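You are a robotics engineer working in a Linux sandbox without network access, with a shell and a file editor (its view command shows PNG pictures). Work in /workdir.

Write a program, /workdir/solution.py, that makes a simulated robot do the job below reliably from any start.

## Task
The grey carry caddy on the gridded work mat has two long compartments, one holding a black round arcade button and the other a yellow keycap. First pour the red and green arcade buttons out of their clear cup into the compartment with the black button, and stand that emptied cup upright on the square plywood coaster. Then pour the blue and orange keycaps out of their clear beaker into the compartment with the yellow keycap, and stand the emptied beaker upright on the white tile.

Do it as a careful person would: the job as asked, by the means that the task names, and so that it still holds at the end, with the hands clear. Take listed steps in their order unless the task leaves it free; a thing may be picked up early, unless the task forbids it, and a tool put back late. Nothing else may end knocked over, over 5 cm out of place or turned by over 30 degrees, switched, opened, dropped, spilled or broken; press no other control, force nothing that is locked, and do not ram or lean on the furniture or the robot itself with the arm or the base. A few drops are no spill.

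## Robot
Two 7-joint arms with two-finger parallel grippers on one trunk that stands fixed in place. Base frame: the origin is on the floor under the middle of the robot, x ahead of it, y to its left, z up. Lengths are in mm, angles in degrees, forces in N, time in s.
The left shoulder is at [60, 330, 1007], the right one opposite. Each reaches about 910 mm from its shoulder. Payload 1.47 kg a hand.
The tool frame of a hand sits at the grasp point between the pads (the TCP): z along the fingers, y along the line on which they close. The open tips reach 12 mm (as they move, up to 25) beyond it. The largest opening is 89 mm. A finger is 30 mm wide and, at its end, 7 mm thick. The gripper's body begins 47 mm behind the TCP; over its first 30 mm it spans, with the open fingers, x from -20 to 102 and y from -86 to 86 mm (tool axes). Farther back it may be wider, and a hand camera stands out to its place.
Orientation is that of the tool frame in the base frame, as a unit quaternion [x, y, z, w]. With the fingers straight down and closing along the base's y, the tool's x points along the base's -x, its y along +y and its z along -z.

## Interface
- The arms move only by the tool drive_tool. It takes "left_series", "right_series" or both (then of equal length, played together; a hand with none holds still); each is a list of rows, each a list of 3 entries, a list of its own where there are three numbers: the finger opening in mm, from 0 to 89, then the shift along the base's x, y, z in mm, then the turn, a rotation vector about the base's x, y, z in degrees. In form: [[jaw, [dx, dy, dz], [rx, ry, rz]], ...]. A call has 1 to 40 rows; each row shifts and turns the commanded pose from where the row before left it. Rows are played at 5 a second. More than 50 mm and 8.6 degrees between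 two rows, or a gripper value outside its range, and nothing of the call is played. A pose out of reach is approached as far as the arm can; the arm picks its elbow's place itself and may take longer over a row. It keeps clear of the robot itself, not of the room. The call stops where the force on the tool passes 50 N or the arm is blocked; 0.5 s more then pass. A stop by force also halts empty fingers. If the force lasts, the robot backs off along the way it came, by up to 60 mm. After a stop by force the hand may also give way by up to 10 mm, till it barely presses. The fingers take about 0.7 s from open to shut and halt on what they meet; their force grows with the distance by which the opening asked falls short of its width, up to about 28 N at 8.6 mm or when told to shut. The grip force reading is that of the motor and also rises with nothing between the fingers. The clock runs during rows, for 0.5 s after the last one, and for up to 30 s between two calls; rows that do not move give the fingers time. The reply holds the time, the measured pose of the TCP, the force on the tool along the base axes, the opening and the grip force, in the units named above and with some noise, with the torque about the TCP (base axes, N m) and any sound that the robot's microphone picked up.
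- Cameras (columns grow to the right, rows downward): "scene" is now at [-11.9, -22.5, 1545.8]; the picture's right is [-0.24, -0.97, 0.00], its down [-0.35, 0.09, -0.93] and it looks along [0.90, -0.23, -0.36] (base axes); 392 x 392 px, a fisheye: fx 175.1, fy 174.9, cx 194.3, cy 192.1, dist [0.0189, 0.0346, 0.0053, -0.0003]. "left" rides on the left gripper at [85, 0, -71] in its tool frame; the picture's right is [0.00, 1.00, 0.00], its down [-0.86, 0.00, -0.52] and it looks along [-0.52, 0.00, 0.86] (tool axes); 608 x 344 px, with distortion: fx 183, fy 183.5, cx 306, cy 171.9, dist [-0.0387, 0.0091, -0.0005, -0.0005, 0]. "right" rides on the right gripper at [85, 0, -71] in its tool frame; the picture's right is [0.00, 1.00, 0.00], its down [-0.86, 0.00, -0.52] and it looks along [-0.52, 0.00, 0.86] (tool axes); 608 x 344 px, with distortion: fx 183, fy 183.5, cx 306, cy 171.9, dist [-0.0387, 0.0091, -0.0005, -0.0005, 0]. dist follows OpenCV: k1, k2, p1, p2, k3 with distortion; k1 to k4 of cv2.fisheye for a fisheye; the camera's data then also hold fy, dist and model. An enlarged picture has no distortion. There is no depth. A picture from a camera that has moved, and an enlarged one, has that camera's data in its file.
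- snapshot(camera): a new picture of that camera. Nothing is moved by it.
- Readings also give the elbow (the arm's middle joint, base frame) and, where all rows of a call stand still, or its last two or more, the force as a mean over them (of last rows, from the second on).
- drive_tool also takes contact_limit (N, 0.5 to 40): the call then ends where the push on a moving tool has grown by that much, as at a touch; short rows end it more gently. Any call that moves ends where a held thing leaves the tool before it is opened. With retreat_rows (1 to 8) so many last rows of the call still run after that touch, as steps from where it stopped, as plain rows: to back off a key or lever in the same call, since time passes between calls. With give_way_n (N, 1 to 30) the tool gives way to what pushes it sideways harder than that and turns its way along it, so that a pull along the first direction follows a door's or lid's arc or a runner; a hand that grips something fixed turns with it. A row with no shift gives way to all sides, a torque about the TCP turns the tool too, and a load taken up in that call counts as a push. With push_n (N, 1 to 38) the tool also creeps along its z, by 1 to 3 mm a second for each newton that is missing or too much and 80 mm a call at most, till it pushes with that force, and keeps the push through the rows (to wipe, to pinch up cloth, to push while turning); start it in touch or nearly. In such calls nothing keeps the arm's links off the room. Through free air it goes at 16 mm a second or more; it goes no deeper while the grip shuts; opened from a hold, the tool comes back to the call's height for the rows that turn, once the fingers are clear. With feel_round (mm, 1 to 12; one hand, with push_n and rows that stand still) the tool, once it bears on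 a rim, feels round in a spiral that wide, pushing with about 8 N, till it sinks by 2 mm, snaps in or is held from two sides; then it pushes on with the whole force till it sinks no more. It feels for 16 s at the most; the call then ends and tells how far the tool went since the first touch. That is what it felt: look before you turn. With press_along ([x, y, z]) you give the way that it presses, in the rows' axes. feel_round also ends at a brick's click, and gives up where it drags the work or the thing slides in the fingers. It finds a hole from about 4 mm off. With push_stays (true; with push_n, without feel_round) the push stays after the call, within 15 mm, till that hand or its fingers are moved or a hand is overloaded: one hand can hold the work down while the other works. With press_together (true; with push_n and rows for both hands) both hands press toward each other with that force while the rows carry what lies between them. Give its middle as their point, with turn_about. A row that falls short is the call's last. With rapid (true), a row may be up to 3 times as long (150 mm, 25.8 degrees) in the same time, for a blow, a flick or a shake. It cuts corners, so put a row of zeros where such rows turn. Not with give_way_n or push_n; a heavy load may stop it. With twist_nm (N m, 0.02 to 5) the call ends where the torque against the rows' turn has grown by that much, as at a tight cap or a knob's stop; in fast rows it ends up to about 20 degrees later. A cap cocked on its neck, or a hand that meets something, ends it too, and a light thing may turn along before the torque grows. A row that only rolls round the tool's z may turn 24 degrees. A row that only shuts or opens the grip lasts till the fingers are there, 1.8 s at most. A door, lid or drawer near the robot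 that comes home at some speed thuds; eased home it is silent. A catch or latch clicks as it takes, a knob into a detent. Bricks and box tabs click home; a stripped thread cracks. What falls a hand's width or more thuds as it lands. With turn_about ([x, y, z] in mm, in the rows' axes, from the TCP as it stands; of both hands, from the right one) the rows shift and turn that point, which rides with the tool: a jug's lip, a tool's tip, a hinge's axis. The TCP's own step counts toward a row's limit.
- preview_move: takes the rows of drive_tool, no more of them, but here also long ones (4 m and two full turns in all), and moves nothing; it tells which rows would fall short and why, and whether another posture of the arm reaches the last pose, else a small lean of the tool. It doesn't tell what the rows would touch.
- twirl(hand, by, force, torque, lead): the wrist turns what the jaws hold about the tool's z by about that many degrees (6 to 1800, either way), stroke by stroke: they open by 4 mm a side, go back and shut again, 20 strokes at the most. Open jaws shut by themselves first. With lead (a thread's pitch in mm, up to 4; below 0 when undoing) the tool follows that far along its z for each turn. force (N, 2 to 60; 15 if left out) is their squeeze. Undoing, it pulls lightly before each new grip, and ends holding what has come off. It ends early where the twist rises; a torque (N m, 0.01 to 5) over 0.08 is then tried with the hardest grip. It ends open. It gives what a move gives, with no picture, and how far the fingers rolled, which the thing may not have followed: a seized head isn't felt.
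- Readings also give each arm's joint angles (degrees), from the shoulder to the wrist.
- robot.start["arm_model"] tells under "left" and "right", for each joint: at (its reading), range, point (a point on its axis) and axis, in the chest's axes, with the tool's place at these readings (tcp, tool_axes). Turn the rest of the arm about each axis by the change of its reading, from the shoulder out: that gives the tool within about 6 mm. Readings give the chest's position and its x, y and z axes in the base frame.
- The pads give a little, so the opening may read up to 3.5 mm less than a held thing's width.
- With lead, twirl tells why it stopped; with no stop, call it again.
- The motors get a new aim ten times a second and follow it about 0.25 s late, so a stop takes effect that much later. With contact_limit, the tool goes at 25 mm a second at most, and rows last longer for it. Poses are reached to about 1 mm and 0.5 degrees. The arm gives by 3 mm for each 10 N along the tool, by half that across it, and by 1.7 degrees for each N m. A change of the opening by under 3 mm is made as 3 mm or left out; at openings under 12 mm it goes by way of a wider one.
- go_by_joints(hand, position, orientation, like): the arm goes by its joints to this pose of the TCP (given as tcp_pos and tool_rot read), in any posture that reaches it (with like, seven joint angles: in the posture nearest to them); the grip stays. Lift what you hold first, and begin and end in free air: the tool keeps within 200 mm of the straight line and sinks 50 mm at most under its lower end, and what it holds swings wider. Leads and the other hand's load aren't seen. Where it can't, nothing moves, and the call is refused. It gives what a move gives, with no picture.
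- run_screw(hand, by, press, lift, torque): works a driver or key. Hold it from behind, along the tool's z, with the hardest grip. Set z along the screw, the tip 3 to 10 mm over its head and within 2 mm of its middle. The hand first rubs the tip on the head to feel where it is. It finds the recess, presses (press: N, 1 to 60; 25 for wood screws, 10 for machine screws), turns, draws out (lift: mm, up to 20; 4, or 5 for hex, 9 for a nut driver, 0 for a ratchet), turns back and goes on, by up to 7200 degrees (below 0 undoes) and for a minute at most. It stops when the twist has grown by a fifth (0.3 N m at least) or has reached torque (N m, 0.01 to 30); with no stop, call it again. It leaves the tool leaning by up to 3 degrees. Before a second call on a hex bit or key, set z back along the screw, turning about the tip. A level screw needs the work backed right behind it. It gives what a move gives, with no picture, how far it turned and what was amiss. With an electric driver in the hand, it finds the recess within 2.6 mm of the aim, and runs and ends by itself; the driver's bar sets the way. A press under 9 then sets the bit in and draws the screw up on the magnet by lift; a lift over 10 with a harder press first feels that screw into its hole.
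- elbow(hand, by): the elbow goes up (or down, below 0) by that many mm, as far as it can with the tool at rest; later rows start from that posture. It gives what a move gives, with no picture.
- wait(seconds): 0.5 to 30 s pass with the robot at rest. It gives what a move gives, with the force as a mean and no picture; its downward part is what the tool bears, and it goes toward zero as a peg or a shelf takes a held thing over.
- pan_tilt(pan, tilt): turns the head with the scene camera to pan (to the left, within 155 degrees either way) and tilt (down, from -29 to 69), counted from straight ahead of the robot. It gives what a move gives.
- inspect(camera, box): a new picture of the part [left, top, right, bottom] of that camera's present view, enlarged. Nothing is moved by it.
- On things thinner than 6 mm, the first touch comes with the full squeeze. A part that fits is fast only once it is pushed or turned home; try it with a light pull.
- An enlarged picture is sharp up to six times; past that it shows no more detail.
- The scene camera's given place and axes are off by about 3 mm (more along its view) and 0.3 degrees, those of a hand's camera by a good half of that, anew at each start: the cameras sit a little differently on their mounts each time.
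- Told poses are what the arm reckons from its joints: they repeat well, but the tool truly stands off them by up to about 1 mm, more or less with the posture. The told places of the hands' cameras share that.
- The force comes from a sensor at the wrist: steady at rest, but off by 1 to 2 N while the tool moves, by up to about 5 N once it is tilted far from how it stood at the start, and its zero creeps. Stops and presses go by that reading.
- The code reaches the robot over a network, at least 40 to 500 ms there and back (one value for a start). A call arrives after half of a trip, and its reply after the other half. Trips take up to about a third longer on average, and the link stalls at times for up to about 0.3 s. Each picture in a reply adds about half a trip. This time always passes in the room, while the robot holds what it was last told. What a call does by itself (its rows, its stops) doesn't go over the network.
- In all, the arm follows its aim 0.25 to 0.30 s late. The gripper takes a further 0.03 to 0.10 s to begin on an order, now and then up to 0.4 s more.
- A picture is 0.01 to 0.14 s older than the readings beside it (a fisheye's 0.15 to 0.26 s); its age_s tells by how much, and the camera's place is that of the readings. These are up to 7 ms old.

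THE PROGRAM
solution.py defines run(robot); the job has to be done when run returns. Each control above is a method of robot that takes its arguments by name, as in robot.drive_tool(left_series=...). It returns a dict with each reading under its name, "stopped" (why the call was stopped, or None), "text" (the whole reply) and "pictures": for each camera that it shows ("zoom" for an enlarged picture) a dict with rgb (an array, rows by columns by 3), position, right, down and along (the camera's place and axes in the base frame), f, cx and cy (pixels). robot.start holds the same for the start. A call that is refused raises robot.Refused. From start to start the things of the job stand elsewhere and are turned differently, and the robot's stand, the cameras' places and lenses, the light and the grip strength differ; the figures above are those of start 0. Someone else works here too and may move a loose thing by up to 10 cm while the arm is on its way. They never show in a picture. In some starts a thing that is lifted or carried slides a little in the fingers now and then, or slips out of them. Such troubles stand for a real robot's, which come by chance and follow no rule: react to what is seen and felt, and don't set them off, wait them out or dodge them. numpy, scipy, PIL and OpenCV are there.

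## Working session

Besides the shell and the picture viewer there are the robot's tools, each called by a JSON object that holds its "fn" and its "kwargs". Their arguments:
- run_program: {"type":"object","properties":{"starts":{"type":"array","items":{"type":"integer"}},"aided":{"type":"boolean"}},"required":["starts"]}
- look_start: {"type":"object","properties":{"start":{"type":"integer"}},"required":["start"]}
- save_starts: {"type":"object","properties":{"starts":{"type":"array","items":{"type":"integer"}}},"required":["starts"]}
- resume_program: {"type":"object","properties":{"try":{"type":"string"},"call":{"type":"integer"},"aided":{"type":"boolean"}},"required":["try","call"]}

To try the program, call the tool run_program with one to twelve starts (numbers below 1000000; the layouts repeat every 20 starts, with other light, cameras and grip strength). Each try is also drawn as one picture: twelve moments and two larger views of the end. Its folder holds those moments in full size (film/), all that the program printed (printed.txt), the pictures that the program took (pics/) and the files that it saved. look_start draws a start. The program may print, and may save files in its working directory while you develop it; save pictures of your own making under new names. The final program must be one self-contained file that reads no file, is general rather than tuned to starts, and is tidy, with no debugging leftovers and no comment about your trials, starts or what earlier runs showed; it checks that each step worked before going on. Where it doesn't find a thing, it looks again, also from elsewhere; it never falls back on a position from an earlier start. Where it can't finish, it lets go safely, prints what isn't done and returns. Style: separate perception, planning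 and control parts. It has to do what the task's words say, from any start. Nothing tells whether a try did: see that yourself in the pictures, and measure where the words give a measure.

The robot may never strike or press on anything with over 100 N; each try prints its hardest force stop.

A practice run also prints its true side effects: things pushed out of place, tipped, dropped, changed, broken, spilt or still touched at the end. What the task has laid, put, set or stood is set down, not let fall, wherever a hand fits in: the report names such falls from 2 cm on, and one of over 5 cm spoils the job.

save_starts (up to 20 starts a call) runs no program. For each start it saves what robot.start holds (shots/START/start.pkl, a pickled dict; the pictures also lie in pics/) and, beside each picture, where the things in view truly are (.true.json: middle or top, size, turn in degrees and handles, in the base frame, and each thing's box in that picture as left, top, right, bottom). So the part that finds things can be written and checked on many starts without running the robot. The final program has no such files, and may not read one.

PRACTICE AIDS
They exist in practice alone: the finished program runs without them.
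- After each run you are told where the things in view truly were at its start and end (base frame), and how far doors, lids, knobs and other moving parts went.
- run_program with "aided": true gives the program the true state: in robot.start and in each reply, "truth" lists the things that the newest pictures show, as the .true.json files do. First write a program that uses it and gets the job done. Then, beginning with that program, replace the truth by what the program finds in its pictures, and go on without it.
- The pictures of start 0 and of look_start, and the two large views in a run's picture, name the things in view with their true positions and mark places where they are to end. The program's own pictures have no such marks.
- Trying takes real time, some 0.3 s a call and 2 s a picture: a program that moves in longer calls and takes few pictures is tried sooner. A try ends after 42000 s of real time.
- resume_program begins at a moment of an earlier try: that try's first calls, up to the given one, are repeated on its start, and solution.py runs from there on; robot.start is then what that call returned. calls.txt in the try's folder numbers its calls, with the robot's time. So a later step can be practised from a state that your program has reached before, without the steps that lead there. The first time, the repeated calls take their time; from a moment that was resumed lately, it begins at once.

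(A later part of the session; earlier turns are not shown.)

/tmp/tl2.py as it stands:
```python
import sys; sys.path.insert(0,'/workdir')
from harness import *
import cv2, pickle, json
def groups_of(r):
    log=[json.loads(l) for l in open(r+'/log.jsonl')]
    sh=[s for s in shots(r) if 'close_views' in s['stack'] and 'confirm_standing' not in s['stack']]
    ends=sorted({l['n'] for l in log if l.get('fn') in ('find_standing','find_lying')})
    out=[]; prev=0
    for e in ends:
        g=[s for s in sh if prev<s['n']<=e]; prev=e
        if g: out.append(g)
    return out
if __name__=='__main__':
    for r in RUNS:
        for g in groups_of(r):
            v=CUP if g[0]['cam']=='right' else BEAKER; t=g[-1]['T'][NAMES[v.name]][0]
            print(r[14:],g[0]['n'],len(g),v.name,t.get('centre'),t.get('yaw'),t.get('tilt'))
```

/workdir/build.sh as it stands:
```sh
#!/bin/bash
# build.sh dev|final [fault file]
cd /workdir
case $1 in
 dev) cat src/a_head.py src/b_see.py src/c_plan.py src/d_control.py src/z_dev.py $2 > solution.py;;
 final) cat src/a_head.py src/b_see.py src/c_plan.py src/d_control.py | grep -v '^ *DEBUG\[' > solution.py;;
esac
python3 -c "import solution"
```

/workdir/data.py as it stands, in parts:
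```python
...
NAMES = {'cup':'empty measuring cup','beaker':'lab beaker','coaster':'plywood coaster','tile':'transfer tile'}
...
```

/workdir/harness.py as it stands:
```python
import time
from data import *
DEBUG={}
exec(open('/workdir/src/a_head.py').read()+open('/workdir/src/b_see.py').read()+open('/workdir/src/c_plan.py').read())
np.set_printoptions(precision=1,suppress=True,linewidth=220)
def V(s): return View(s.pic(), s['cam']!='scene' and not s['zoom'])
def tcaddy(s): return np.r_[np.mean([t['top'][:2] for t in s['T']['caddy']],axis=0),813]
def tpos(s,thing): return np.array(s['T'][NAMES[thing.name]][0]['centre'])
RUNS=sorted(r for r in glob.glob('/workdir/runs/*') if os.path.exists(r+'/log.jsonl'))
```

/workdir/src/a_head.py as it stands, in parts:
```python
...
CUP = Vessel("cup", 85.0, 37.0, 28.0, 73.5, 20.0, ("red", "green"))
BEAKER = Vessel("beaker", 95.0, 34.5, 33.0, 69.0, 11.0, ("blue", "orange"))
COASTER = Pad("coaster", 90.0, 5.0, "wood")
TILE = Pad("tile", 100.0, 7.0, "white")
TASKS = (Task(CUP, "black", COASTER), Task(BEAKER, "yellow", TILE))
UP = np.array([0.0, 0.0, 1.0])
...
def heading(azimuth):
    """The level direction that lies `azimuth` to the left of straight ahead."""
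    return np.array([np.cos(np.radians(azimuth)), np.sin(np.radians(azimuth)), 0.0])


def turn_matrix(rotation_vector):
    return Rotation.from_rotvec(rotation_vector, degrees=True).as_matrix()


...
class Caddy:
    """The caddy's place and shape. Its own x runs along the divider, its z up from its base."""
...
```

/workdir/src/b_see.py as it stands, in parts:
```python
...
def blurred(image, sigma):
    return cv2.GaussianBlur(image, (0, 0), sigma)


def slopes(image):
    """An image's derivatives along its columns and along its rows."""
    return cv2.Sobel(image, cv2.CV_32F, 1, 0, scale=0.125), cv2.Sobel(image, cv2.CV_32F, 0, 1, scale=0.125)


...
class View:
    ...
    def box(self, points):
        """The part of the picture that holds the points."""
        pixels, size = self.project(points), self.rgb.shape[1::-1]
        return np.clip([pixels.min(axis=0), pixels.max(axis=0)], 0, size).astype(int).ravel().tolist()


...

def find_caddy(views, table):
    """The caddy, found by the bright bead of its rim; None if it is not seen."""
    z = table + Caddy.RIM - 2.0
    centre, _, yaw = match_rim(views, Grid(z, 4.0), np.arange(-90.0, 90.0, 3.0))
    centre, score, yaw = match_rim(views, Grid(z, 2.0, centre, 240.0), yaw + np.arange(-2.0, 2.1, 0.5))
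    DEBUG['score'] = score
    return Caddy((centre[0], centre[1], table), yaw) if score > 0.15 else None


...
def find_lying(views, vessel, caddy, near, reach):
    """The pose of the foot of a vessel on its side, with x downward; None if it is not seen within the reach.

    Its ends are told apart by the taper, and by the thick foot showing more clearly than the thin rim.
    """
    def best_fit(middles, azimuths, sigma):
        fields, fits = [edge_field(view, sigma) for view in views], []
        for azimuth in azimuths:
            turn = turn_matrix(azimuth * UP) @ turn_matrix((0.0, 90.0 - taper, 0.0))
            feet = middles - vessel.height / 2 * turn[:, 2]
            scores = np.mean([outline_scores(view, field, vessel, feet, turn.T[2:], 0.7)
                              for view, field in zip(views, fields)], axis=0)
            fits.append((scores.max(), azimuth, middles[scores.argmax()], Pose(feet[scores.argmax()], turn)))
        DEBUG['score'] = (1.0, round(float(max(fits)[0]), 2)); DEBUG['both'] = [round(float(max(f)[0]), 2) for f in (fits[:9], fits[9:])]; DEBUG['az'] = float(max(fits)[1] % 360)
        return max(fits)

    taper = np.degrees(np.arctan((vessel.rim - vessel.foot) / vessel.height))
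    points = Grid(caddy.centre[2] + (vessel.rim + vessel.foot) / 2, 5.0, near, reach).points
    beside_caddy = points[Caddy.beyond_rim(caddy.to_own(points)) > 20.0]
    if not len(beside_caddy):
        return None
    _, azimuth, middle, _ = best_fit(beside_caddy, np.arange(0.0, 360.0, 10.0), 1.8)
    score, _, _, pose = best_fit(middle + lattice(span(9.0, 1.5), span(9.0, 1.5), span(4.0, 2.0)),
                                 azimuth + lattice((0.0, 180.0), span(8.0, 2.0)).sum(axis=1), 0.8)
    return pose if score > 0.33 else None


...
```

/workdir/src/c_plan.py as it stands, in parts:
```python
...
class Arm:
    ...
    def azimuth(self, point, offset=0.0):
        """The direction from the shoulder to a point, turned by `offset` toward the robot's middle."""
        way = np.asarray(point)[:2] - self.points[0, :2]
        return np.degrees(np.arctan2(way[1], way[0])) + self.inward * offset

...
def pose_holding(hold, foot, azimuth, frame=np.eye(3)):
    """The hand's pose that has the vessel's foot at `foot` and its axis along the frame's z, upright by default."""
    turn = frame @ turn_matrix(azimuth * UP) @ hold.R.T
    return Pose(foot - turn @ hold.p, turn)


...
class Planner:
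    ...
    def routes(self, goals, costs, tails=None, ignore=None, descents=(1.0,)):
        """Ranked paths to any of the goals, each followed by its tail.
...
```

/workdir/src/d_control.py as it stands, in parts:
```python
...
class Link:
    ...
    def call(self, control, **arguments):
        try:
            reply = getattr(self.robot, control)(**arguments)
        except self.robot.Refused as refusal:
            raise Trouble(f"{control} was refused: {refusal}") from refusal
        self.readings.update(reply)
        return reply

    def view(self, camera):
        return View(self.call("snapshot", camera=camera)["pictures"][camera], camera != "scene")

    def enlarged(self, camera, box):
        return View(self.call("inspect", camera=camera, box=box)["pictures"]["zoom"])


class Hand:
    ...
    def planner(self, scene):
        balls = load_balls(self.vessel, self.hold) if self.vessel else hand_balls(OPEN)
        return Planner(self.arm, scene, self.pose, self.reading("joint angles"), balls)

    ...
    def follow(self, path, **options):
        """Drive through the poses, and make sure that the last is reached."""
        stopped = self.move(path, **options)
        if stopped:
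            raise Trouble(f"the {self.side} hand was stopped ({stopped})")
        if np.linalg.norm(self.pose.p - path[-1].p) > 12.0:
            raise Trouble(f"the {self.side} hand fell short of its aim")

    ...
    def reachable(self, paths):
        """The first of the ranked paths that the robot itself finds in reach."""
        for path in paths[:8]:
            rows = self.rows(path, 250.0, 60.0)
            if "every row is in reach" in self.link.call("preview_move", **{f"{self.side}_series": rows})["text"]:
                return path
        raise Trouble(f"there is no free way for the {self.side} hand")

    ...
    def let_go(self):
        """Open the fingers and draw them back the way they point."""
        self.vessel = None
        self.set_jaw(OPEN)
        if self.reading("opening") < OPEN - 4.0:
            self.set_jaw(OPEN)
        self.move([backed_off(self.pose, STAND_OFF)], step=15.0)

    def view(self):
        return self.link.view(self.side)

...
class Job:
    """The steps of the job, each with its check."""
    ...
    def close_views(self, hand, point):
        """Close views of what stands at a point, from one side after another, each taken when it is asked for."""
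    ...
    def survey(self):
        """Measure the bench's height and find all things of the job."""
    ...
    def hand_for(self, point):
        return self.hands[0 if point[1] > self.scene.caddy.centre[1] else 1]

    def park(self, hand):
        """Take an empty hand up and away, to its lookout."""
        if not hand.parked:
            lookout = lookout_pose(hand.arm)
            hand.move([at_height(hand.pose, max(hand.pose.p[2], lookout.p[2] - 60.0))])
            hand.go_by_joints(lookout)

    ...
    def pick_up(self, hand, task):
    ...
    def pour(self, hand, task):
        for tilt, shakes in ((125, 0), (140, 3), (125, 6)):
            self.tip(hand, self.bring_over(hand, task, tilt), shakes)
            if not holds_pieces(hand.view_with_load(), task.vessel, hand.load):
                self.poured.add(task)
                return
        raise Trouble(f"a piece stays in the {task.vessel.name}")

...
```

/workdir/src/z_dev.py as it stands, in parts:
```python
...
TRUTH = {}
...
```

View /workdir/view/a.png

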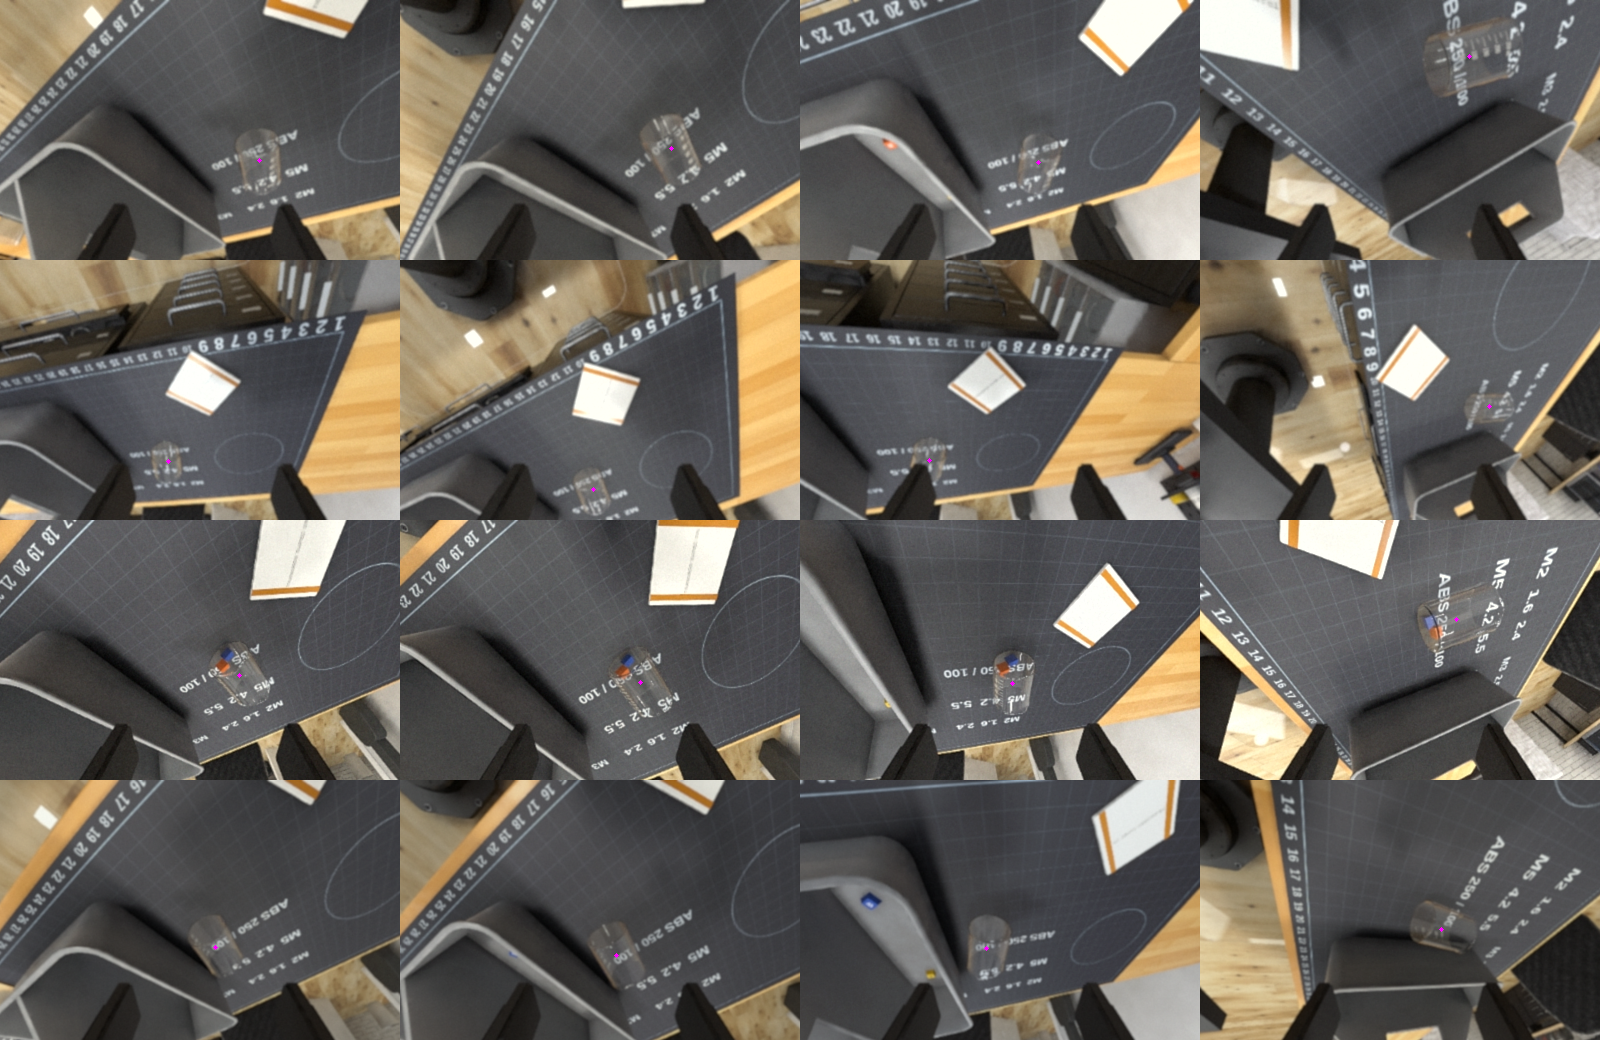

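```bash
cd /workdir && cat > /tmp/tl4.py <<'EOF'
import sys; sys.path.insert(0,'/tmp')
from tl2 import *
import harness
from multiprocessing import Pool
def make_field(cut):
    def edge_field(view, sigma):
        across, down = slopes(blurred(np.log(view.rgb + 30.0), 0.6))
        xx, yy, xy = (blurred(product.mean(axis=2), sigma) for product in (across * across, down * down, across * down))
        energy = xx + yy + 1e-9
        strength = np.sqrt(energy) / (np.sqrt(energy) + 0.025) / (1+(energy/cut**2)**2)
        return np.stack([xx - yy, 2 * xy], axis=-1) * (view.off_palm * strength / energy)[..., None]
    return edge_field
def job(a):
    r,k,cut=a; cv2.setNumThreads(1)
    g=groups_of(r)[k]; v=CUP if g[0]['cam']=='right' else BEAKER; t=g[-1]['T'][NAMES[v.name]][0]; c=np.array(t['centre'])
    harness.edge_field=make_field(cut)
    log=[json.loads(l) for l in open(r+'/log.jsonl')]
    cd=[l for l in log if l.get('fn')=='find_caddy' and l['result']][0]['result']; caddy=Caddy(cd[:3],cd[3])
    views=[V(s) for s in g]; pad=tpos(g[-1],COASTER if v is CUP else TILE); out=[]
    for near,reach in ((np.r_[c[:2]+(20,-20),813.],50.),(np.r_[(c[:2]+pad[:2])/2,813.],170.),(np.r_[pad[:2],813.],60.)):
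        f=find_lying(views,v,caddy,near,reach); d=dict(DEBUG)
        out.append(f"{d['score'][1]:.2f} {d['both']} az{d['az']:.0f} "+('-' if f is None else f'{np.linalg.norm(f.p+f.R[:,2]*v.height/2-c):.0f}'))
    return f"{r[14:]} {g[0]['n']} {v.name} tilt{t['tilt']} cut{cut}: "+' | '.join(out)
jobs=[]
for r in RUNS:
    for k,g in enumerate(groups_of(r)):
        if (r[14:],g[0]['n']) in (('018_start1',163),('018_start1',175),('018_start1',202),('018_start1',214),('018_start4',49),('018_start4',61),('018_start4',146),('018_start4',158),('018_start8',121),('018_start8',133),('018_start1',117),('018_start1',33)):
            jobs+=[(r,k,cut) for cut in (9.,0.15,0.1,0.06)]
with Pool(os.cpu_count()) as p:
    for l in p.imap(job,jobs): print(l,flush=True)
EOF
sed -i 's/return pose if score > 0.33 else None/return pose if score > LY else None/' src/b_see.py; sed -i 's/^DEBUG={}/DEBUG={}; LY=-1/' harness.py; nproc; time python3 /tmp/tl4.py
```

```text
2
018_start1 33 cup tilt0 cut9.0: 0.26 [0.26, 0.11] az54 22 | 0.40 [0.4, 0.18] az262 112 | 0.40 [0.4, 0.17] az262 111
018_start1 33 cup tilt0 cut0.15: 0.23 [0.23, 0.1] az48 29 | 0.23 [0.23, 0.15] az258 111 | 0.23 [0.23, 0.15] az258 111
018_start1 33 cup tilt0 cut0.1: 0.20 [0.2, 0.09] az46 23 | 0.20 [0.2, 0.06] az60 146 | 0.19 [0.19, 0.16] az348 99
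018_start1 33 cup tilt0 cut0.06: 0.11 [0.11, 0.06] az70 35 | 0.13 [0.13, 0.05] az58 156 | 0.15 [0.15, 0.11] az348 96
018_start1 117 beaker tilt0 cut9.0: 0.20 [0.2, 0.18] az174 79 | 0.35 [0.35, 0.11] az316 82 | 0.36 [0.36, 0.08] az138 175
018_start1 117 beaker tilt0 cut0.15: 0.17 [0.16, 0.17] az352 77 | 0.24 [0.24, 0.05] az138 174 | 0.24 [0.24, 0.05] az136 175
018_start1 117 beaker tilt0 cut0.1: 0.14 [0.14, 0.11] az6 15 | 0.18 [0.18, 0.08] az158 196 | 0.17 [0.17, 0.04] az132 175
018_start1 117 beaker tilt0 cut0.06: 0.10 [0.1, 0.07] az16 14 | 0.14 [0.14, 0.06] az166 197 | 0.11 [0.11, 0.02] az134 180
018_start1 163 beaker tilt89 cut9.0: 0.34 [0.34, 0.3] az166 5 | 0.34 [0.34, 0.09] az136 236 | 0.34 [0.34, 0.09] az138 237
018_start1 163 beaker tilt89 cut0.15: 0.30 [0.3, 0.29] az166 5 | 0.30 [0.3, 0.29] az166 6 | 0.22 [0.22, 0.06] az138 240
018_start1 163 beaker tilt89 cut0.1: 0.25 [0.25, 0.24] az164 4 | 0.25 [0.25, 0.24] az164 5 | 0.17 [0.17, 0.05] az138 239
018_start1 163 beaker tilt89 cut0.06: 0.17 [0.17, 0.17] az168 7 | 0.13 [0.13, 0.06] az158 171 | 0.11 [0.11, 0.03] az138 232
018_start1 175 beaker tilt89 cut9.0: 0.31 [0.31, 0.3] az166 4 | 0.46 [0.46, 0.33] az46 235 | 0.46 [0.46, 0.34] az46 234
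018_start1 175 beaker tilt89 cut0.15: 0.28 [0.27, 0.28] az344 5 | 0.27 [0.27, 0.21] az46 236 | 0.26 [0.26, 0.22] az46 236
018_start1 175 beaker tilt89 cut0.1: 0.23 [0.23, 0.23] az346 3 | 0.20 [0.2, 0.1] az260 218 | 0.19 [0.19, 0.16] az48 238
018_start1 175 beaker tilt89 cut0.06: 0.16 [0.16, 0.14] az346 4 | 0.15 [0.15, 0.05] az148 183 | 0.13 [0.12, 0.13] az226 238
018_start1 202 beaker tilt89 cut9.0: 0.27 [0.27, 0.23] az342 6 | 0.43 [0.43, 0.33] az46 242 | 0.43 [0.43, 0.32] az46 240
018_start1 202 beaker tilt89 cut0.15: 0.26 [0.26, 0.22] az342 6 | 0.30 [0.3, 0.19] az44 244 | 0.30 [0.3, 0.18] az44 245
018_start1 202 beaker tilt89 cut0.1: 0.23 [0.23, 0.2] az342 6 | 0.20 [0.2, 0.13] az44 241 | 0.20 [0.2, 0.12] az44 245
018_start1 202 beaker tilt89 cut0.06: 0.15 [0.15, 0.13] az340 8 | 0.16 [0.16, 0.07] az132 174 | 0.12 [0.11, 0.12] az224 242
018_start1 214 beaker tilt89 cut9.0: 0.26 [0.26, 0.23] az342 8 | 0.44 [0.44, 0.32] az46 240 | 0.45 [0.45, 0.32] az46 239
018_start1 214 beaker tilt89 cut0.15: 0.25 [0.25, 0.23] az344 7 | 0.29 [0.29, 0.17] az42 237 | 0.29 [0.29, 0.19] az44 242
018_start1 214 beaker tilt89 cut0.1: 0.23 [0.23, 0.21] az344 5 | 0.21 [0.21, 0.16] az48 243 | 0.20 [0.2, 0.16] az48 243
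018_start1 214 beaker tilt89 cut0.06: 0.16 [0.16, 0.15] az342 9 | 0.15 [0.15, 0.08] az126 178 | 0.13 [0.13, 0.09] az46 238
018_start4 49 cup tilt85 cut9.0: 0.53 [0.53, 0.29] az294 7 | 0.53 [0.53, 0.29] az294 6 | 0.16 [0.16, 0.07] az200 92
018_start4 49 cup tilt85 cut0.15: 0.42 [0.42, 0.25] az292 5 | 0.41 [0.41, 0.25] az292 6 | 0.15 [0.15, 0.06] az192 93
018_start4 49 cup tilt85 cut0.1: 0.31 [0.31, 0.21] az292 5 | 0.31 [0.31, 0.21] az292 4 | 0.13 [0.13, 0.04] az208 91
018_start4 49 cup tilt85 cut0.06: 0.17 [0.17, 0.14] az292 6 | 0.17 [0.17, 0.15] az292 6 | 0.11 [0.11, 0.03] az272 100
018_start4 61 cup tilt85 cut9.0: 0.51 [0.51, 0.26] az294 4 | 0.50 [0.5, 0.26] az294 4 | 0.29 [0.29, 0.12] az250 145
018_start4 61 cup tilt85 cut0.15: 0.44 [0.44, 0.23] az294 4 | 0.44 [0.44, 0.23] az292 3 | 0.19 [0.19, 0.09] az250 138
018_start4 61 cup tilt85 cut0.1: 0.33 [0.33, 0.19] az292 5 | 0.33 [0.33, 0.19] az292 4 | 0.16 [0.16, 0.07] az250 137
018_start4 61 cup tilt85 cut0.06: 0.20 [0.2, 0.13] az290 8 | 0.20 [0.2, 0.13] az290 9 | 0.11 [0.11, 0.06] az186 116
018_start4 146 beaker tilt89 cut9.0: 0.32 [0.32, 0.31] az4 1 | 0.37 [0.37, 0.29] az152 173 | 0.37 [0.37, 0.27] az152 173
018_start4 146 beaker tilt89 cut0.15: 0.28 [0.28, 0.25] az4 2 | 0.28 [0.28, 0.25] az4 2 | 0.21 [0.21, 0.12] az152 174
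018_start4 146 beaker tilt89 cut0.1: 0.22 [0.22, 0.2] az6 2 | 0.22 [0.22, 0.2] az6 4 | 0.14 [0.14, 0.08] az152 174
018_start4 146 beaker tilt89 cut0.06: 0.14 [0.12, 0.14] az184 8 | 0.10 [0.1, 0.04] az170 154 | 0.07 [0.07, 0.05] az152 177
018_start4 158 beaker tilt89 cut9.0: 0.28 [0.28, 0.24] az2 3 | 0.44 [0.44, 0.31] az60 183 | 0.45 [0.45, 0.3] az60 183
018_start4 158 beaker tilt89 cut0.15: 0.26 [0.26, 0.23] az2 3 | 0.28 [0.28, 0.15] az60 186 | 0.29 [0.29, 0.15] az60 185
018_start4 158 beaker tilt89 cut0.1: 0.22 [0.22, 0.2] az2 4 | 0.18 [0.18, 0.14] az60 173 | 0.17 [0.17, 0.14] az60 174
018_start4 158 beaker tilt89 cut0.06: 0.14 [0.14, 0.14] az6 3 | 0.12 [0.12, 0.1] az60 173 | 0.12 [0.12, 0.07] az60 173
018_start8 121 beaker tilt89 cut9.0: 0.46 [0.46, 0.46] az170 2 | 0.46 [0.46, 0.46] az348 2 | 0.23 [0.23, 0.07] az124 269
018_start8 121 beaker tilt89 cut0.15: 0.37 [0.37, 0.34] az350 5 | 0.37 [0.37, 0.35] az350 6 | 0.13 [0.13, 0.03] az124 266
018_start8 121 beaker tilt89 cut0.1: 0.31 [0.31, 0.27] az350 6 | 0.31 [0.31, 0.27] az350 6 | 0.10 [0.1, 0.04] az124 267
018_start8 121 beaker tilt89 cut0.06: 0.21 [0.21, 0.18] az350 7 | 0.21 [0.21, 0.17] az352 8 | 0.07 [0.07, 0.03] az120 264
018_start8 133 beaker tilt89 cut9.0: 0.53 [0.53, 0.45] az348 3 | 0.53 [0.53, 0.45] az348 2 | 0.05 [0.05, 0.03] az254 300
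018_start8 133 beaker tilt89 cut0.15: 0.44 [0.44, 0.36] az350 4 | 0.45 [0.45, 0.37] az350 4 | 0.04 [0.04, 0.01] az208 311
018_start8 133 beaker tilt89 cut0.1: 0.36 [0.36, 0.3] az350 5 | 0.36 [0.36, 0.3] az350 6 | 0.04 [0.04, 0.01] az208 311
018_start8 133 beaker tilt89 cut0.06: 0.23 [0.23, 0.2] az350 9 | 0.23 [0.23, 0.2] az350 6 | 0.03 [0.03, 0.01] az208 311
real	7m8.583s
user	12m7.626s
sys	1m45.987s
```

```bash
cd /workdir && cat > src/fault_d.py <<'EOF'

# ---- data gathering: each emptied vessel is let go with a tilt, so that it topples; then it is looked at
import zlib
def topple(job, hand, vessel, rng):
    for _ in range(40):
        az = rng.uniform(0, 360); frame = turn_matrix(60.0 * heading(az + 90.0))
        spot = job.origins[vessel] + np.r_[rng.uniform(-60, 60), rng.uniform(-60, 90) * -hand.arm.inward, 40.0]
        goals = [pose_holding(hand.hold, spot, hand.arm.azimuth(spot, o), frame) for o in (30, 0, 60)]
        try: path = hand.reachable(hand.planner(job.scene).routes(goals, [0, 0, 0]))
        except Trouble: continue
        hand.follow(path); print('TOPPLE', vessel.name, round(az), spot.round()); hand.let_go(); job.park(hand); return
def _run(robot):
    job = Job(robot); job.survey()
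    rng = np.random.default_rng(zlib.crc32(robot.start['pictures']['scene']['rgb'].tobytes()))
    for task in TASKS:
        hand = job.hand_for(job.scene.vessels[task.vessel])
        try:
            job.pick_up(hand, task); job.pour(hand, task); topple(job, hand, task.vessel, rng)
            job.link.call('wait', seconds=4.0); hand.view()
            c = np.array(TRUTH['empty measuring cup' if task.vessel is CUP else 'lab beaker']['centre']); c[2] = job.scene.table
            for off, reach in ((60., 170.), (5., 80.)):
                p = c + off * heading(rng.uniform(0, 360))
                for view in job.close_views(hand, p):
                    job.link.enlarged(hand.side, view.box(p + 35 * UP + reach * np.array([heading(a) for a in range(0, 360, 30)])))
        except Trouble as t: print('trouble', t)
        job.park(hand)
EOF
sed -i 's/score > LY/score > 0.33/' src/b_see.py; ./build.sh dev src/fault_d.py
```

```text
(no output)
```

{"fn": "run_program", "kwargs": {"starts": [0,3,6,9,11,14], "aided": true}}

```text
start 0: the program crashed; ended at 47 s after 24 calls; force stops 0; side effects: none; picture: runs/019_start0/film.png
truly, at the start (base frame, mm): empty measuring cup middle [766.0, -330.0, 856.0], turned -90.0 degrees; caddy top [811.0, -109.0, 817.0], turned 0.0 degrees; arcade button middle [766.0, -317.0, 827.0], turned -90.0 degrees; arcade button middle [766.0, -343.0, 827.0], turned -90.0 degrees; plywood coaster middle [645.0, -347.0, 815.0], turned -156.0 degrees; lab beaker middle [779.0, 210.0, 860.0], turned 0.0 degrees; caddy top [811.0, 8.0, 817.0], turned 0.0 degrees; transfer tile middle [727.0, 345.0, 816.0], turned 161.0 degrees
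truly, at the end (base frame, mm): empty measuring cup middle [766.0, -330.0, 856.0], turned -90.0 degrees; caddy top [811.0, -109.0, 817.0], turned 0.0 degrees; arcade button middle [766.0, -317.0, 827.0], turned -90.0 degrees; arcade button middle [766.0, -343.0, 827.0], turned -90.0 degrees; plywood coaster middle [645.0, -347.0, 815.0], turned -156.0 degrees; lab beaker middle [779.0, 210.0, 860.0], turned 0.0 degrees; caddy top [811.0, 8.0, 817.0], turned 0.0 degrees; transfer tile middle [727.0, 345.0, 816.0], turned 161.0 degrees
Traceback (most recent call last):
  File "solution.py", line 1396, in run
    try: _run(REC)
         ~~~~^^^^^
  File "solution.py", line 1410, in _run
    job = Job(robot); job.survey()
                      ~~~~~~~~~~^^
  File "solution.py", line 1096, in survey
    self.locate_compartments(views[:1])
    ~~~~~~~~~~~~~~~~~~~~~~~~^^^^^^^^^^^
  File "solution.py", line 1056, in locate_compartments
    black = find_black_side([self.look_into(side, LOOK_PLACES[0]) for side in (1, -1)], caddy)
                             ~~~~~~~~~~~~~~^^^^^^^^^^^^^^^^^^^^^^
  File "solution.py", line 1065, in look_into
    hand.follow(hand.reachable(hand.planner(self.scene).to_compartment_view(side, along)))
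                ~~~~~~~~~~~~~~^^^^^^^^^^^^^^^^^^^^^^^^^^^^^^^^^^^^^^^^^^^^^^^^^^^^^^^^^^^
  File "solution.py", line 960, in reachable
    raise Trouble(f"there is no free way for the {self.side} hand")
<run_path>.Trouble: there is no free way for the right hand

start 3: the program ran to its end; ended at 195 s after 124 calls; force stops 0; side effects: measuring cup tipped; beaker broken; picture: runs/019_start3/film.png
truly, at the start (base frame, mm): empty measuring cup middle [653.0, -230.0, 856.0], turned -90.0 degrees; caddy top [698.0, -9.0, 817.0], turned 0.0 degrees; arcade button middle [653.0, -217.0, 827.0], turned -90.0 degrees; arcade button middle [653.0, -243.0, 827.0], turned -90.0 degrees; plywood coaster middle [531.0, -299.0, 815.0], turned -72.0 degrees; lab beaker middle [666.0, 310.0, 860.0], turned 0.0 degrees; caddy top [698.0, 108.0, 817.0], turned 0.0 degrees; transfer tile middle [588.0, 446.0, 816.0], turned 132.0 degrees
truly, at the end (base frame, mm): empty measuring cup middle [706.0, -178.0, 847.0], turned 12.0 degrees; caddy top [698.0, -9.0, 817.0], turned 0.0 degrees; plywood coaster middle [531.0, -299.0, 815.0], turned -72.0 degrees; lab beaker middle [5384.0, -25237.0, -59977.0], turned 87.0 degrees; caddy top [698.0, 108.0, 817.0], turned 0.0 degrees; keycap middle [670.0, 74.0, 822.0], turned -128.0 degrees; transfer tile middle [588.0, 446.0, 816.0], turned 132.0 degrees
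truly, parts that move: wide cabinet first drawer slides from 0 (shut) to 317 (open) mm: 0 at the start, 0 to 0 on the way, 0 at the end; middle cabinet first drawer slides from 0 (shut) to 383 (open) mm: 0 at the start, 0 to 0 on the way, 0 at the end; middle cabinet second drawer slides from 0 (shut) to 383 (open) mm: -0 at the start, -0 to -0 on the way, -0 at the end
TOPPLE cup 118 [ 708. -248.  851.]
TOPPLE beaker 85 [625. 313. 851.]

start 6: the program ran to its end; ended at 205 s after 146 calls; force stops 0; side effects: measuring cup tipped; beaker tipped; picture: runs/019_start6/film.png
truly, at the start (base frame, mm): empty measuring cup middle [575.0, -280.0, 856.0], turned -90.0 degrees; caddy top [620.0, -59.0, 817.0], turned 0.0 degrees; arcade button middle [575.0, -267.0, 827.0], turned -90.0 degrees; arcade button middle [575.0, -293.0, 827.0], turned -90.0 degrees; plywood coaster middle [444.0, -316.0, 815.0], turned -170.0 degrees; lab beaker middle [588.0, 260.0, 860.0], turned 0.0 degrees; caddy top [620.0, 58.0, 817.0], turned 0.0 degrees; transfer tile middle [448.0, 249.0, 816.0], turned -168.0 degrees
truly, at the end (base frame, mm): empty measuring cup middle [649.0, -298.0, 847.0], turned -84.0 degrees; caddy top [620.0, -59.0, 817.0], turned 0.0 degrees; plywood coaster middle [444.0, -316.0, 815.0], turned -170.0 degrees; lab beaker middle [616.0, 271.0, 848.0], turned -5.0 degrees; caddy top [620.0, 58.0, 817.0], turned 0.0 degrees; transfer tile middle [448.0, 249.0, 816.0], turned -168.0 degrees
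truly, parts that move: wide cabinet first drawer slides from 0 (shut) to 317 (open) mm: 0 at the start, 0 to 0 on the way, 0 at the end; middle cabinet first drawer slides from 0 (shut) to 383 (open) mm: 0 at the start, 0 to 0 on the way, 0 at the end; middle cabinet second drawer slides from 0 (shut) to 383 (open) mm: -0 at the start, -0 to -0 on the way, -0 at the end
TOPPLE cup 10 [ 581. -318.  851.]
TOPPLE beaker 262 [619. 342. 851.]

start 9: the program ran to its end; ended at 218 s after 154 calls; force stops 0; side effects: measuring cup tipped; beaker tipped; picture: runs/019_start9/film.png
truly, at the start (base frame, mm): empty measuring cup middle [705.0, -276.0, 856.0], turned -90.0 degrees; caddy top [750.0, -55.0, 817.0], turned 0.0 degrees; arcade button middle [705.0, -263.0, 827.0], turned -90.0 degrees; arcade button middle [705.0, -289.0, 827.0], turned -90.0 degrees; plywood coaster middle [576.0, -388.0, 815.0], turned 160.0 degrees; lab beaker middle [718.0, 264.0, 860.0], turned 0.0 degrees; caddy top [750.0, 62.0, 817.0], turned 0.0 degrees; transfer tile middle [570.0, 273.0, 816.0], turned 1.0 degrees
truly, at the end (base frame, mm): empty measuring cup middle [635.0, -303.0, 847.0], turned -96.0 degrees; caddy top [750.0, -55.0, 817.0], turned 0.0 degrees; plywood coaster middle [576.0, -388.0, 815.0], turned 160.0 degrees; lab beaker middle [694.0, 461.0, 850.0], turned 79.0 degrees; caddy top [750.0, 62.0, 817.0], turned 0.0 degrees; transfer tile middle [570.0, 273.0, 816.0], turned 1.0 degrees
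truly, parts that move: wide cabinet first drawer slides from 0 (shut) to 317 (open) mm: 0 at the start, 0 to 0 on the way, 0 at the end; middle cabinet first drawer slides from 0 (shut) to 383 (open) mm: 0 at the start, 0 to 0 on the way, 0 at the end; middle cabinet second drawer slides from 0 (shut) to 383 (open) mm: -0 at the start, -0 to -0 on the way, -0 at the end
TOPPLE cup 130 [ 707. -279.  851.]
TOPPLE beaker 202 [753. 350. 851.]

start 11: the program ran to its end; ended at 277 s after 155 calls; force stops 0; side effects: measuring cup tipped; beaker tipped; picture: runs/019_start11/film.png
truly, at the start (base frame, mm): empty measuring cup middle [705.0, -459.0, 856.0], turned -90.0 degrees; caddy top [750.0, -238.0, 817.0], turned 0.0 degrees; arcade button middle [705.0, -446.0, 827.0], turned -90.0 degrees; arcade button middle [705.0, -472.0, 827.0], turned -90.0 degrees; plywood coaster middle [595.0, -553.0, 815.0], turned -116.0 degrees; lab beaker middle [718.0, 81.0, 860.0], turned 0.0 degrees; caddy top [750.0, -121.0, 817.0], turned 0.0 degrees; transfer tile middle [698.0, 243.0, 816.0], turned 67.0 degrees
truly, at the end (base frame, mm): empty measuring cup middle [789.0, -498.0, 847.0], turned -49.0 degrees; caddy top [750.0, -238.0, 817.0], turned 0.0 degrees; arcade button middle [650.0, -223.0, 827.0], turned -109.0 degrees; plywood coaster middle [595.0, -553.0, 815.0], turned -116.0 degrees; lab beaker middle [654.0, 68.0, 847.0], turned 8.0 degrees; caddy top [750.0, -121.0, 817.0], turned 0.0 degrees; transfer tile middle [698.0, 243.0, 816.0], turned 67.0 degrees
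truly, parts that move: end cabinet first drawer slides from 0 (shut) to 383 (open) mm: 0 at the start, 0 to 0 on the way, 0 at the end; wide cabinet first drawer slides from 0 (shut) to 317 (open) mm: 0 at the start, 0 to 0 on the way, 0 at the end; middle cabinet first drawer slides from 0 (shut) to 383 (open) mm: 0 at the start, 0 to 0 on the way, 0 at the end
TOPPLE cup 54 [ 730. -531.  853.]
TOPPLE beaker 273 [683. 141. 853.]

start 14: the program ran to its end; ended at 115 s after 52 calls; force stops 0; side effects: measuring cup tipped; beaker is still touched; picture: runs/019_start14/film.png
truly, at the start (base frame, mm): empty measuring cup middle [655.0, -463.0, 856.0], turned -90.0 degrees; caddy top [700.0, -242.0, 817.0], turned 0.0 degrees; arcade button middle [655.0, -450.0, 827.0], turned -90.0 degrees; arcade button middle [655.0, -476.0, 827.0], turned -90.0 degrees; plywood coaster middle [528.0, -465.0, 815.0], turned 158.0 degrees; lab beaker middle [668.0, 77.0, 860.0], turned 0.0 degrees; caddy top [700.0, -125.0, 817.0], turned 0.0 degrees; transfer tile middle [565.0, 153.0, 816.0], turned 91.0 degrees
truly, at the end (base frame, mm): empty measuring cup middle [812.0, -494.0, 861.0], turned -11.0 degrees; caddy top [700.0, -242.0, 817.0], turned 0.0 degrees; arcade button middle [618.0, -228.0, 827.0], turned 157.0 degrees; arcade button middle [639.0, -239.0, 827.0], turned -159.0 degrees; plywood coaster middle [528.0, -465.0, 815.0], turned 158.0 degrees; lab beaker middle [474.0, 389.0, 1151.0], turned 44.0 degrees; caddy top [700.0, -125.0, 817.0], turned 0.0 degrees; transfer tile middle [565.0, 153.0, 816.0], turned 91.0 degrees; carry caddy middle [700.0, -183.0, 918.0], turned 0.0 degrees
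truly, parts that move: end cabinet first drawer slides from 0 (shut) to 383 (open) mm: 0 at the start, 0 to 0 on the way, 0 at the end; wide cabinet first drawer slides from 0 (shut) to 317 (open) mm: 0 at the start, 0 to 0 on the way, 0 at the end; middle cabinet first drawer slides from 0 (shut) to 383 (open) mm: 0 at the start, 0 to 0 on the way, 0 at the end
trouble the cup is no longer between the fingers
trouble the beaker has slid too far in the fingers
```

```bash
cd /workdir && python3 - <<'EOF'
import json
for l in open('runs/019_start0/log.jsonl'):
    d=json.loads(l)
    if d['call']=='see': print(d['fn'],d['what'],d['result'],d['debug'])
    elif d['call']=='preview_move': print(d['n'],d['args'],str(d['extra'])[:420])
    else: print(d['n'],d['call'],d.get('right_tcp_pos'),d.get('right_joint angles'))
EOF
diff <(cat src_v2/c_plan.py) src/c_plan.py | head -150
```

```text
1 go_by_joints [293.3, -127.3, 1320.5] [39.4, -10.2, 1.1, 64.5, 0.4, 125.5, -139.3]
2 snapshot None None
3 drive_tool [293.2, -127.4, 1320.5] [39.4, -10.2, 1.1, 64.6, 0.4, 125.5, -139.3]
4 snapshot None None
5 go_by_joints [499.9, -199.9, 1201.8] [3.3, -7.6, 10.9, 88.9, 3.4, 88.7, 169.5]
6 snapshot None None
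7 drive_tool [499.5, -380.4, 1201.4] [-11.5, -9.3, 1.5, 90.5, 6.1, 90.5, 145.3]
8 snapshot None None
find_table [] 811.0 {}
9 pan_tilt [499.5, -380.1, 1201.5] [-11.5, -9.4, 1.6, 90.6, 6.0, 90.5, 145.5]
10 inspect None None
find_caddy [] [326.0, 206.0, 811.0, -90.0] {'score': 0.19816887378692627}
find_filled ['cup'] [767.0, -330.0, 811.0] {'score': [1.0, 0.52]}
find_pad ['coaster'] [650.5, -346.5, 816.0] {'score': [0.12, 0.52, 0.12, 0.69, 0.66]}
find_filled ['beaker'] [779.0, 210.0, 811.0] {'score': [1.0, 0.39]}
find_pad ['tile'] [727.0, 344.5, 818.0] {'score': [0.28, 0.77, 0.74, 0.25, 0.13]}
piece_evidence [1, 'black'] 0.6984410285949707 {}
piece_evidence [1, 'yellow'] 0.9298081994056702 {}
piece_evidence [-1, 'black'] 0.9986675381660461 {}
piece_evidence [-1, 'yellow'] 0.9968624114990234 {}
find_black_side [] None {'score': -0.23}
11 {'left_series': 4} ['every row is in reach']
12 drive_tool [499.5, -380.1, 1201.5] [-11.5, -9.3, 1.5, 90.6, 6.0, 90.5, 145.5]
13 snapshot None None
14 inspect None None
15 drive_tool [499.5, -380.0, 1201.5] [-11.5, -9.4, 1.6, 90.6, 6.0, 90.5, 145.5]
16 go_by_joints [499.5, -380.1, 1201.5] [-11.5, -9.4, 1.6, 90.6, 6.0, 90.5, 145.5]
17 {'right_series': 6} ['right hand would fall short: row 3, 4, 5, 6 (row 3: joint 7 at its end (1 is at the shoulder); short by 151.0 mm and 24.0 degrees; another posture of the arm reaches the last pose)']
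18 {'right_series': 6} ['right hand would fall short: row 3, 4, 5, 6 (row 3: joint 7 at its end (1 is at the shoulder); short by 151.0 mm and 24.0 degrees; another posture of the arm reaches the last pose)']
19 {'right_series': 6} ['right hand would fall short: row 3, 4, 5, 6 (row 3: joint 7 at its end (1 is at the shoulder); short by 151.0 mm and 24.0 degrees; another posture of the arm reaches the last pose)']
20 {'right_series': 4} ["right hand would fall short: row 2, 3, 4 (row 2: the arm would meet the robot's body; short by 33.0 mm and 5.0 degrees; another posture of the arm reaches the last pose)"]
21 {'right_series': 6} ['right hand would fall short: row 3, 4, 5, 6 (row 3: joint 7 at its end (1 is at the shoulder); short by 150.0 mm and 24.0 degrees; another posture of the arm reaches the last pose)']
22 {'right_series': 6} ['right hand would fall short: row 3, 4, 5, 6 (row 3: joint 7 at its end (1 is at the shoulder); short by 150.0 mm and 24.0 degrees; another posture of the arm reaches the last pose)']
23 {'right_series': 6} ['right hand would fall short: row 3, 4, 5, 6 (row 3: joint 7 at its end (1 is at the shoulder); short by 150.0 mm and 24.0 degrees; another posture of the arm reaches the last pose)']
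24 {'right_series': 4} ['right hand would fall short: row 2, 3, 4 (row 2: joint 7 at its end (1 is at the shoulder); short by 29.0 mm and 5.0 degrees; another posture of the arm reaches the last pose)']
15a16,17
> RIGHTING_HOLDS = ((45.0, 0.0), (45.0, 180.0), (30.0, 180.0), (15.0, 180.0), (0.0, 180.0))   # slant and roll
> RIGHTING_HEIGHT = 70.0
76,78c78,80
< def usual_hold(vessel):
<     """The pose of a gripped vessel's foot in the tool frame."""
<     upright = slanted_hand(0.0).T
---
> def usual_hold(vessel, slant=GRIP_SLANT, roll=0.0):
>     """The pose of a gripped vessel's foot in the tool frame; a roll of 180 puts the camera on the high side."""
>     upright = (slanted_hand(0.0, slant) @ turn_matrix(roll * UP)).T
88c90
< def slanted_hand(azimuth, slant=GRIP_SLANT):
---
> def slanted_hand(azimuth, slant):
116,120c118,120
< def pose_holding(hold, foot, azimuth):
<     """The hand's pose in which the held vessel stands upright with its foot at `foot`."""
<     turn = slanted_hand(azimuth)
<     axis = turn @ hold.R[:, 2]
<     turn = turn_matrix(np.degrees(np.cross(axis, UP))) @ turn
---
> def pose_holding(hold, foot, azimuth, frame=np.eye(3)):
>     """The hand's pose that has the vessel's foot at `foot` and its axis along the frame's z, upright by default."""
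>     turn = frame @ turn_matrix(azimuth * UP) @ hold.R.T
123a124,130
> def hold_of(foot, hand):
>     """The hold that a hand's pose gives on a vessel, whose x is taken to lie along the fingers."""
>     axis = foot.R[:, 2] @ hand.R
>     beside = unit(np.cross(axis, UP))
>     return Pose((foot.p - hand.p) @ hand.R, np.column_stack([np.cross(beside, axis), beside, axis]))
> 
> 
139,141c146,148
<         """The least gap between balls (last but one axis) and the caddy or the standing vessels."""
<         centres = balls[..., :3]
<         gap = self.caddy.distance(centres)
---
>         """The least gap from balls (last but one axis) to the caddy and the vessels; for big ones, to the bench too."""
>         centres, radii = balls[..., :3], balls[..., 3]
>         gap = np.minimum(self.caddy.distance(centres), np.where(radii > 10.0, centres[..., 2] - self.table, np.inf))
147c154
<         return (gap - balls[..., 3]).min(axis=-1)
---
>         return (gap - radii).min(axis=-1)
239a247,264
>     def to_lying_grasp(self, vessel, lying, spot):
>         """Paths that end with the stand-off pose, the grasp, a lifted pose and one with the vessel upright."""
>         goals, costs, tails = [], [], []
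>         for (slant, roll), spin, offset in itertools.product(RIGHTING_HOLDS, span(18.0, 9.0), (30.0, -10.0, 70.0)):
>             hold = usual_hold(vessel, slant, roll)
>             grasp = pose_holding(hold, lying.p, spin, lying.R)
>             upright = pose_holding(hold, spot + RIGHTING_HEIGHT * UP, self.arm.azimuth(spot, offset))
>             goals.append(backed_off(grasp, STAND_OFF))
>             costs.append(0.1 * abs(spin) + 0.03 * (GRIP_SLANT - slant))
>             tails.append([grasp, shifted(grasp, 60.0 * UP), upright])
>         return self.routes(goals, costs, tails, ignore=vessel)
> 
>     def to_upright(self, hold, spot):
>         """Paths that turn the vessel upright, high over the spot."""
>         azimuths = [self.arm.azimuth(spot, offset) for offset in HAND_OFFSETS]
>         goals = [pose_holding(hold, spot + RIGHTING_HEIGHT * UP, azimuth) for azimuth in azimuths]
>         return self.routes(goals, 0.05 * np.arange(len(goals)))
> 
283,286c308,309
<             cost = 0.05 * np.mean(heights[3:]) + 0.03 * choice[1] + 0.004 * abs(choice[0] + 35.0)
<             for share in (0.0, 0.3):
<                 paths.append([at_height(between(self.pose, poses[0], share), z), at_height(poses[0], z)] + poses)
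<                 costs.append(cost - share)
---
>             paths.append([at_height(self.pose, z), at_height(poses[0], z)] + poses)
>             costs.append(0.05 * np.mean(heights[3:]) + 0.03 * choice[1] + 0.004 * abs(choice[0] + 35.0))
```

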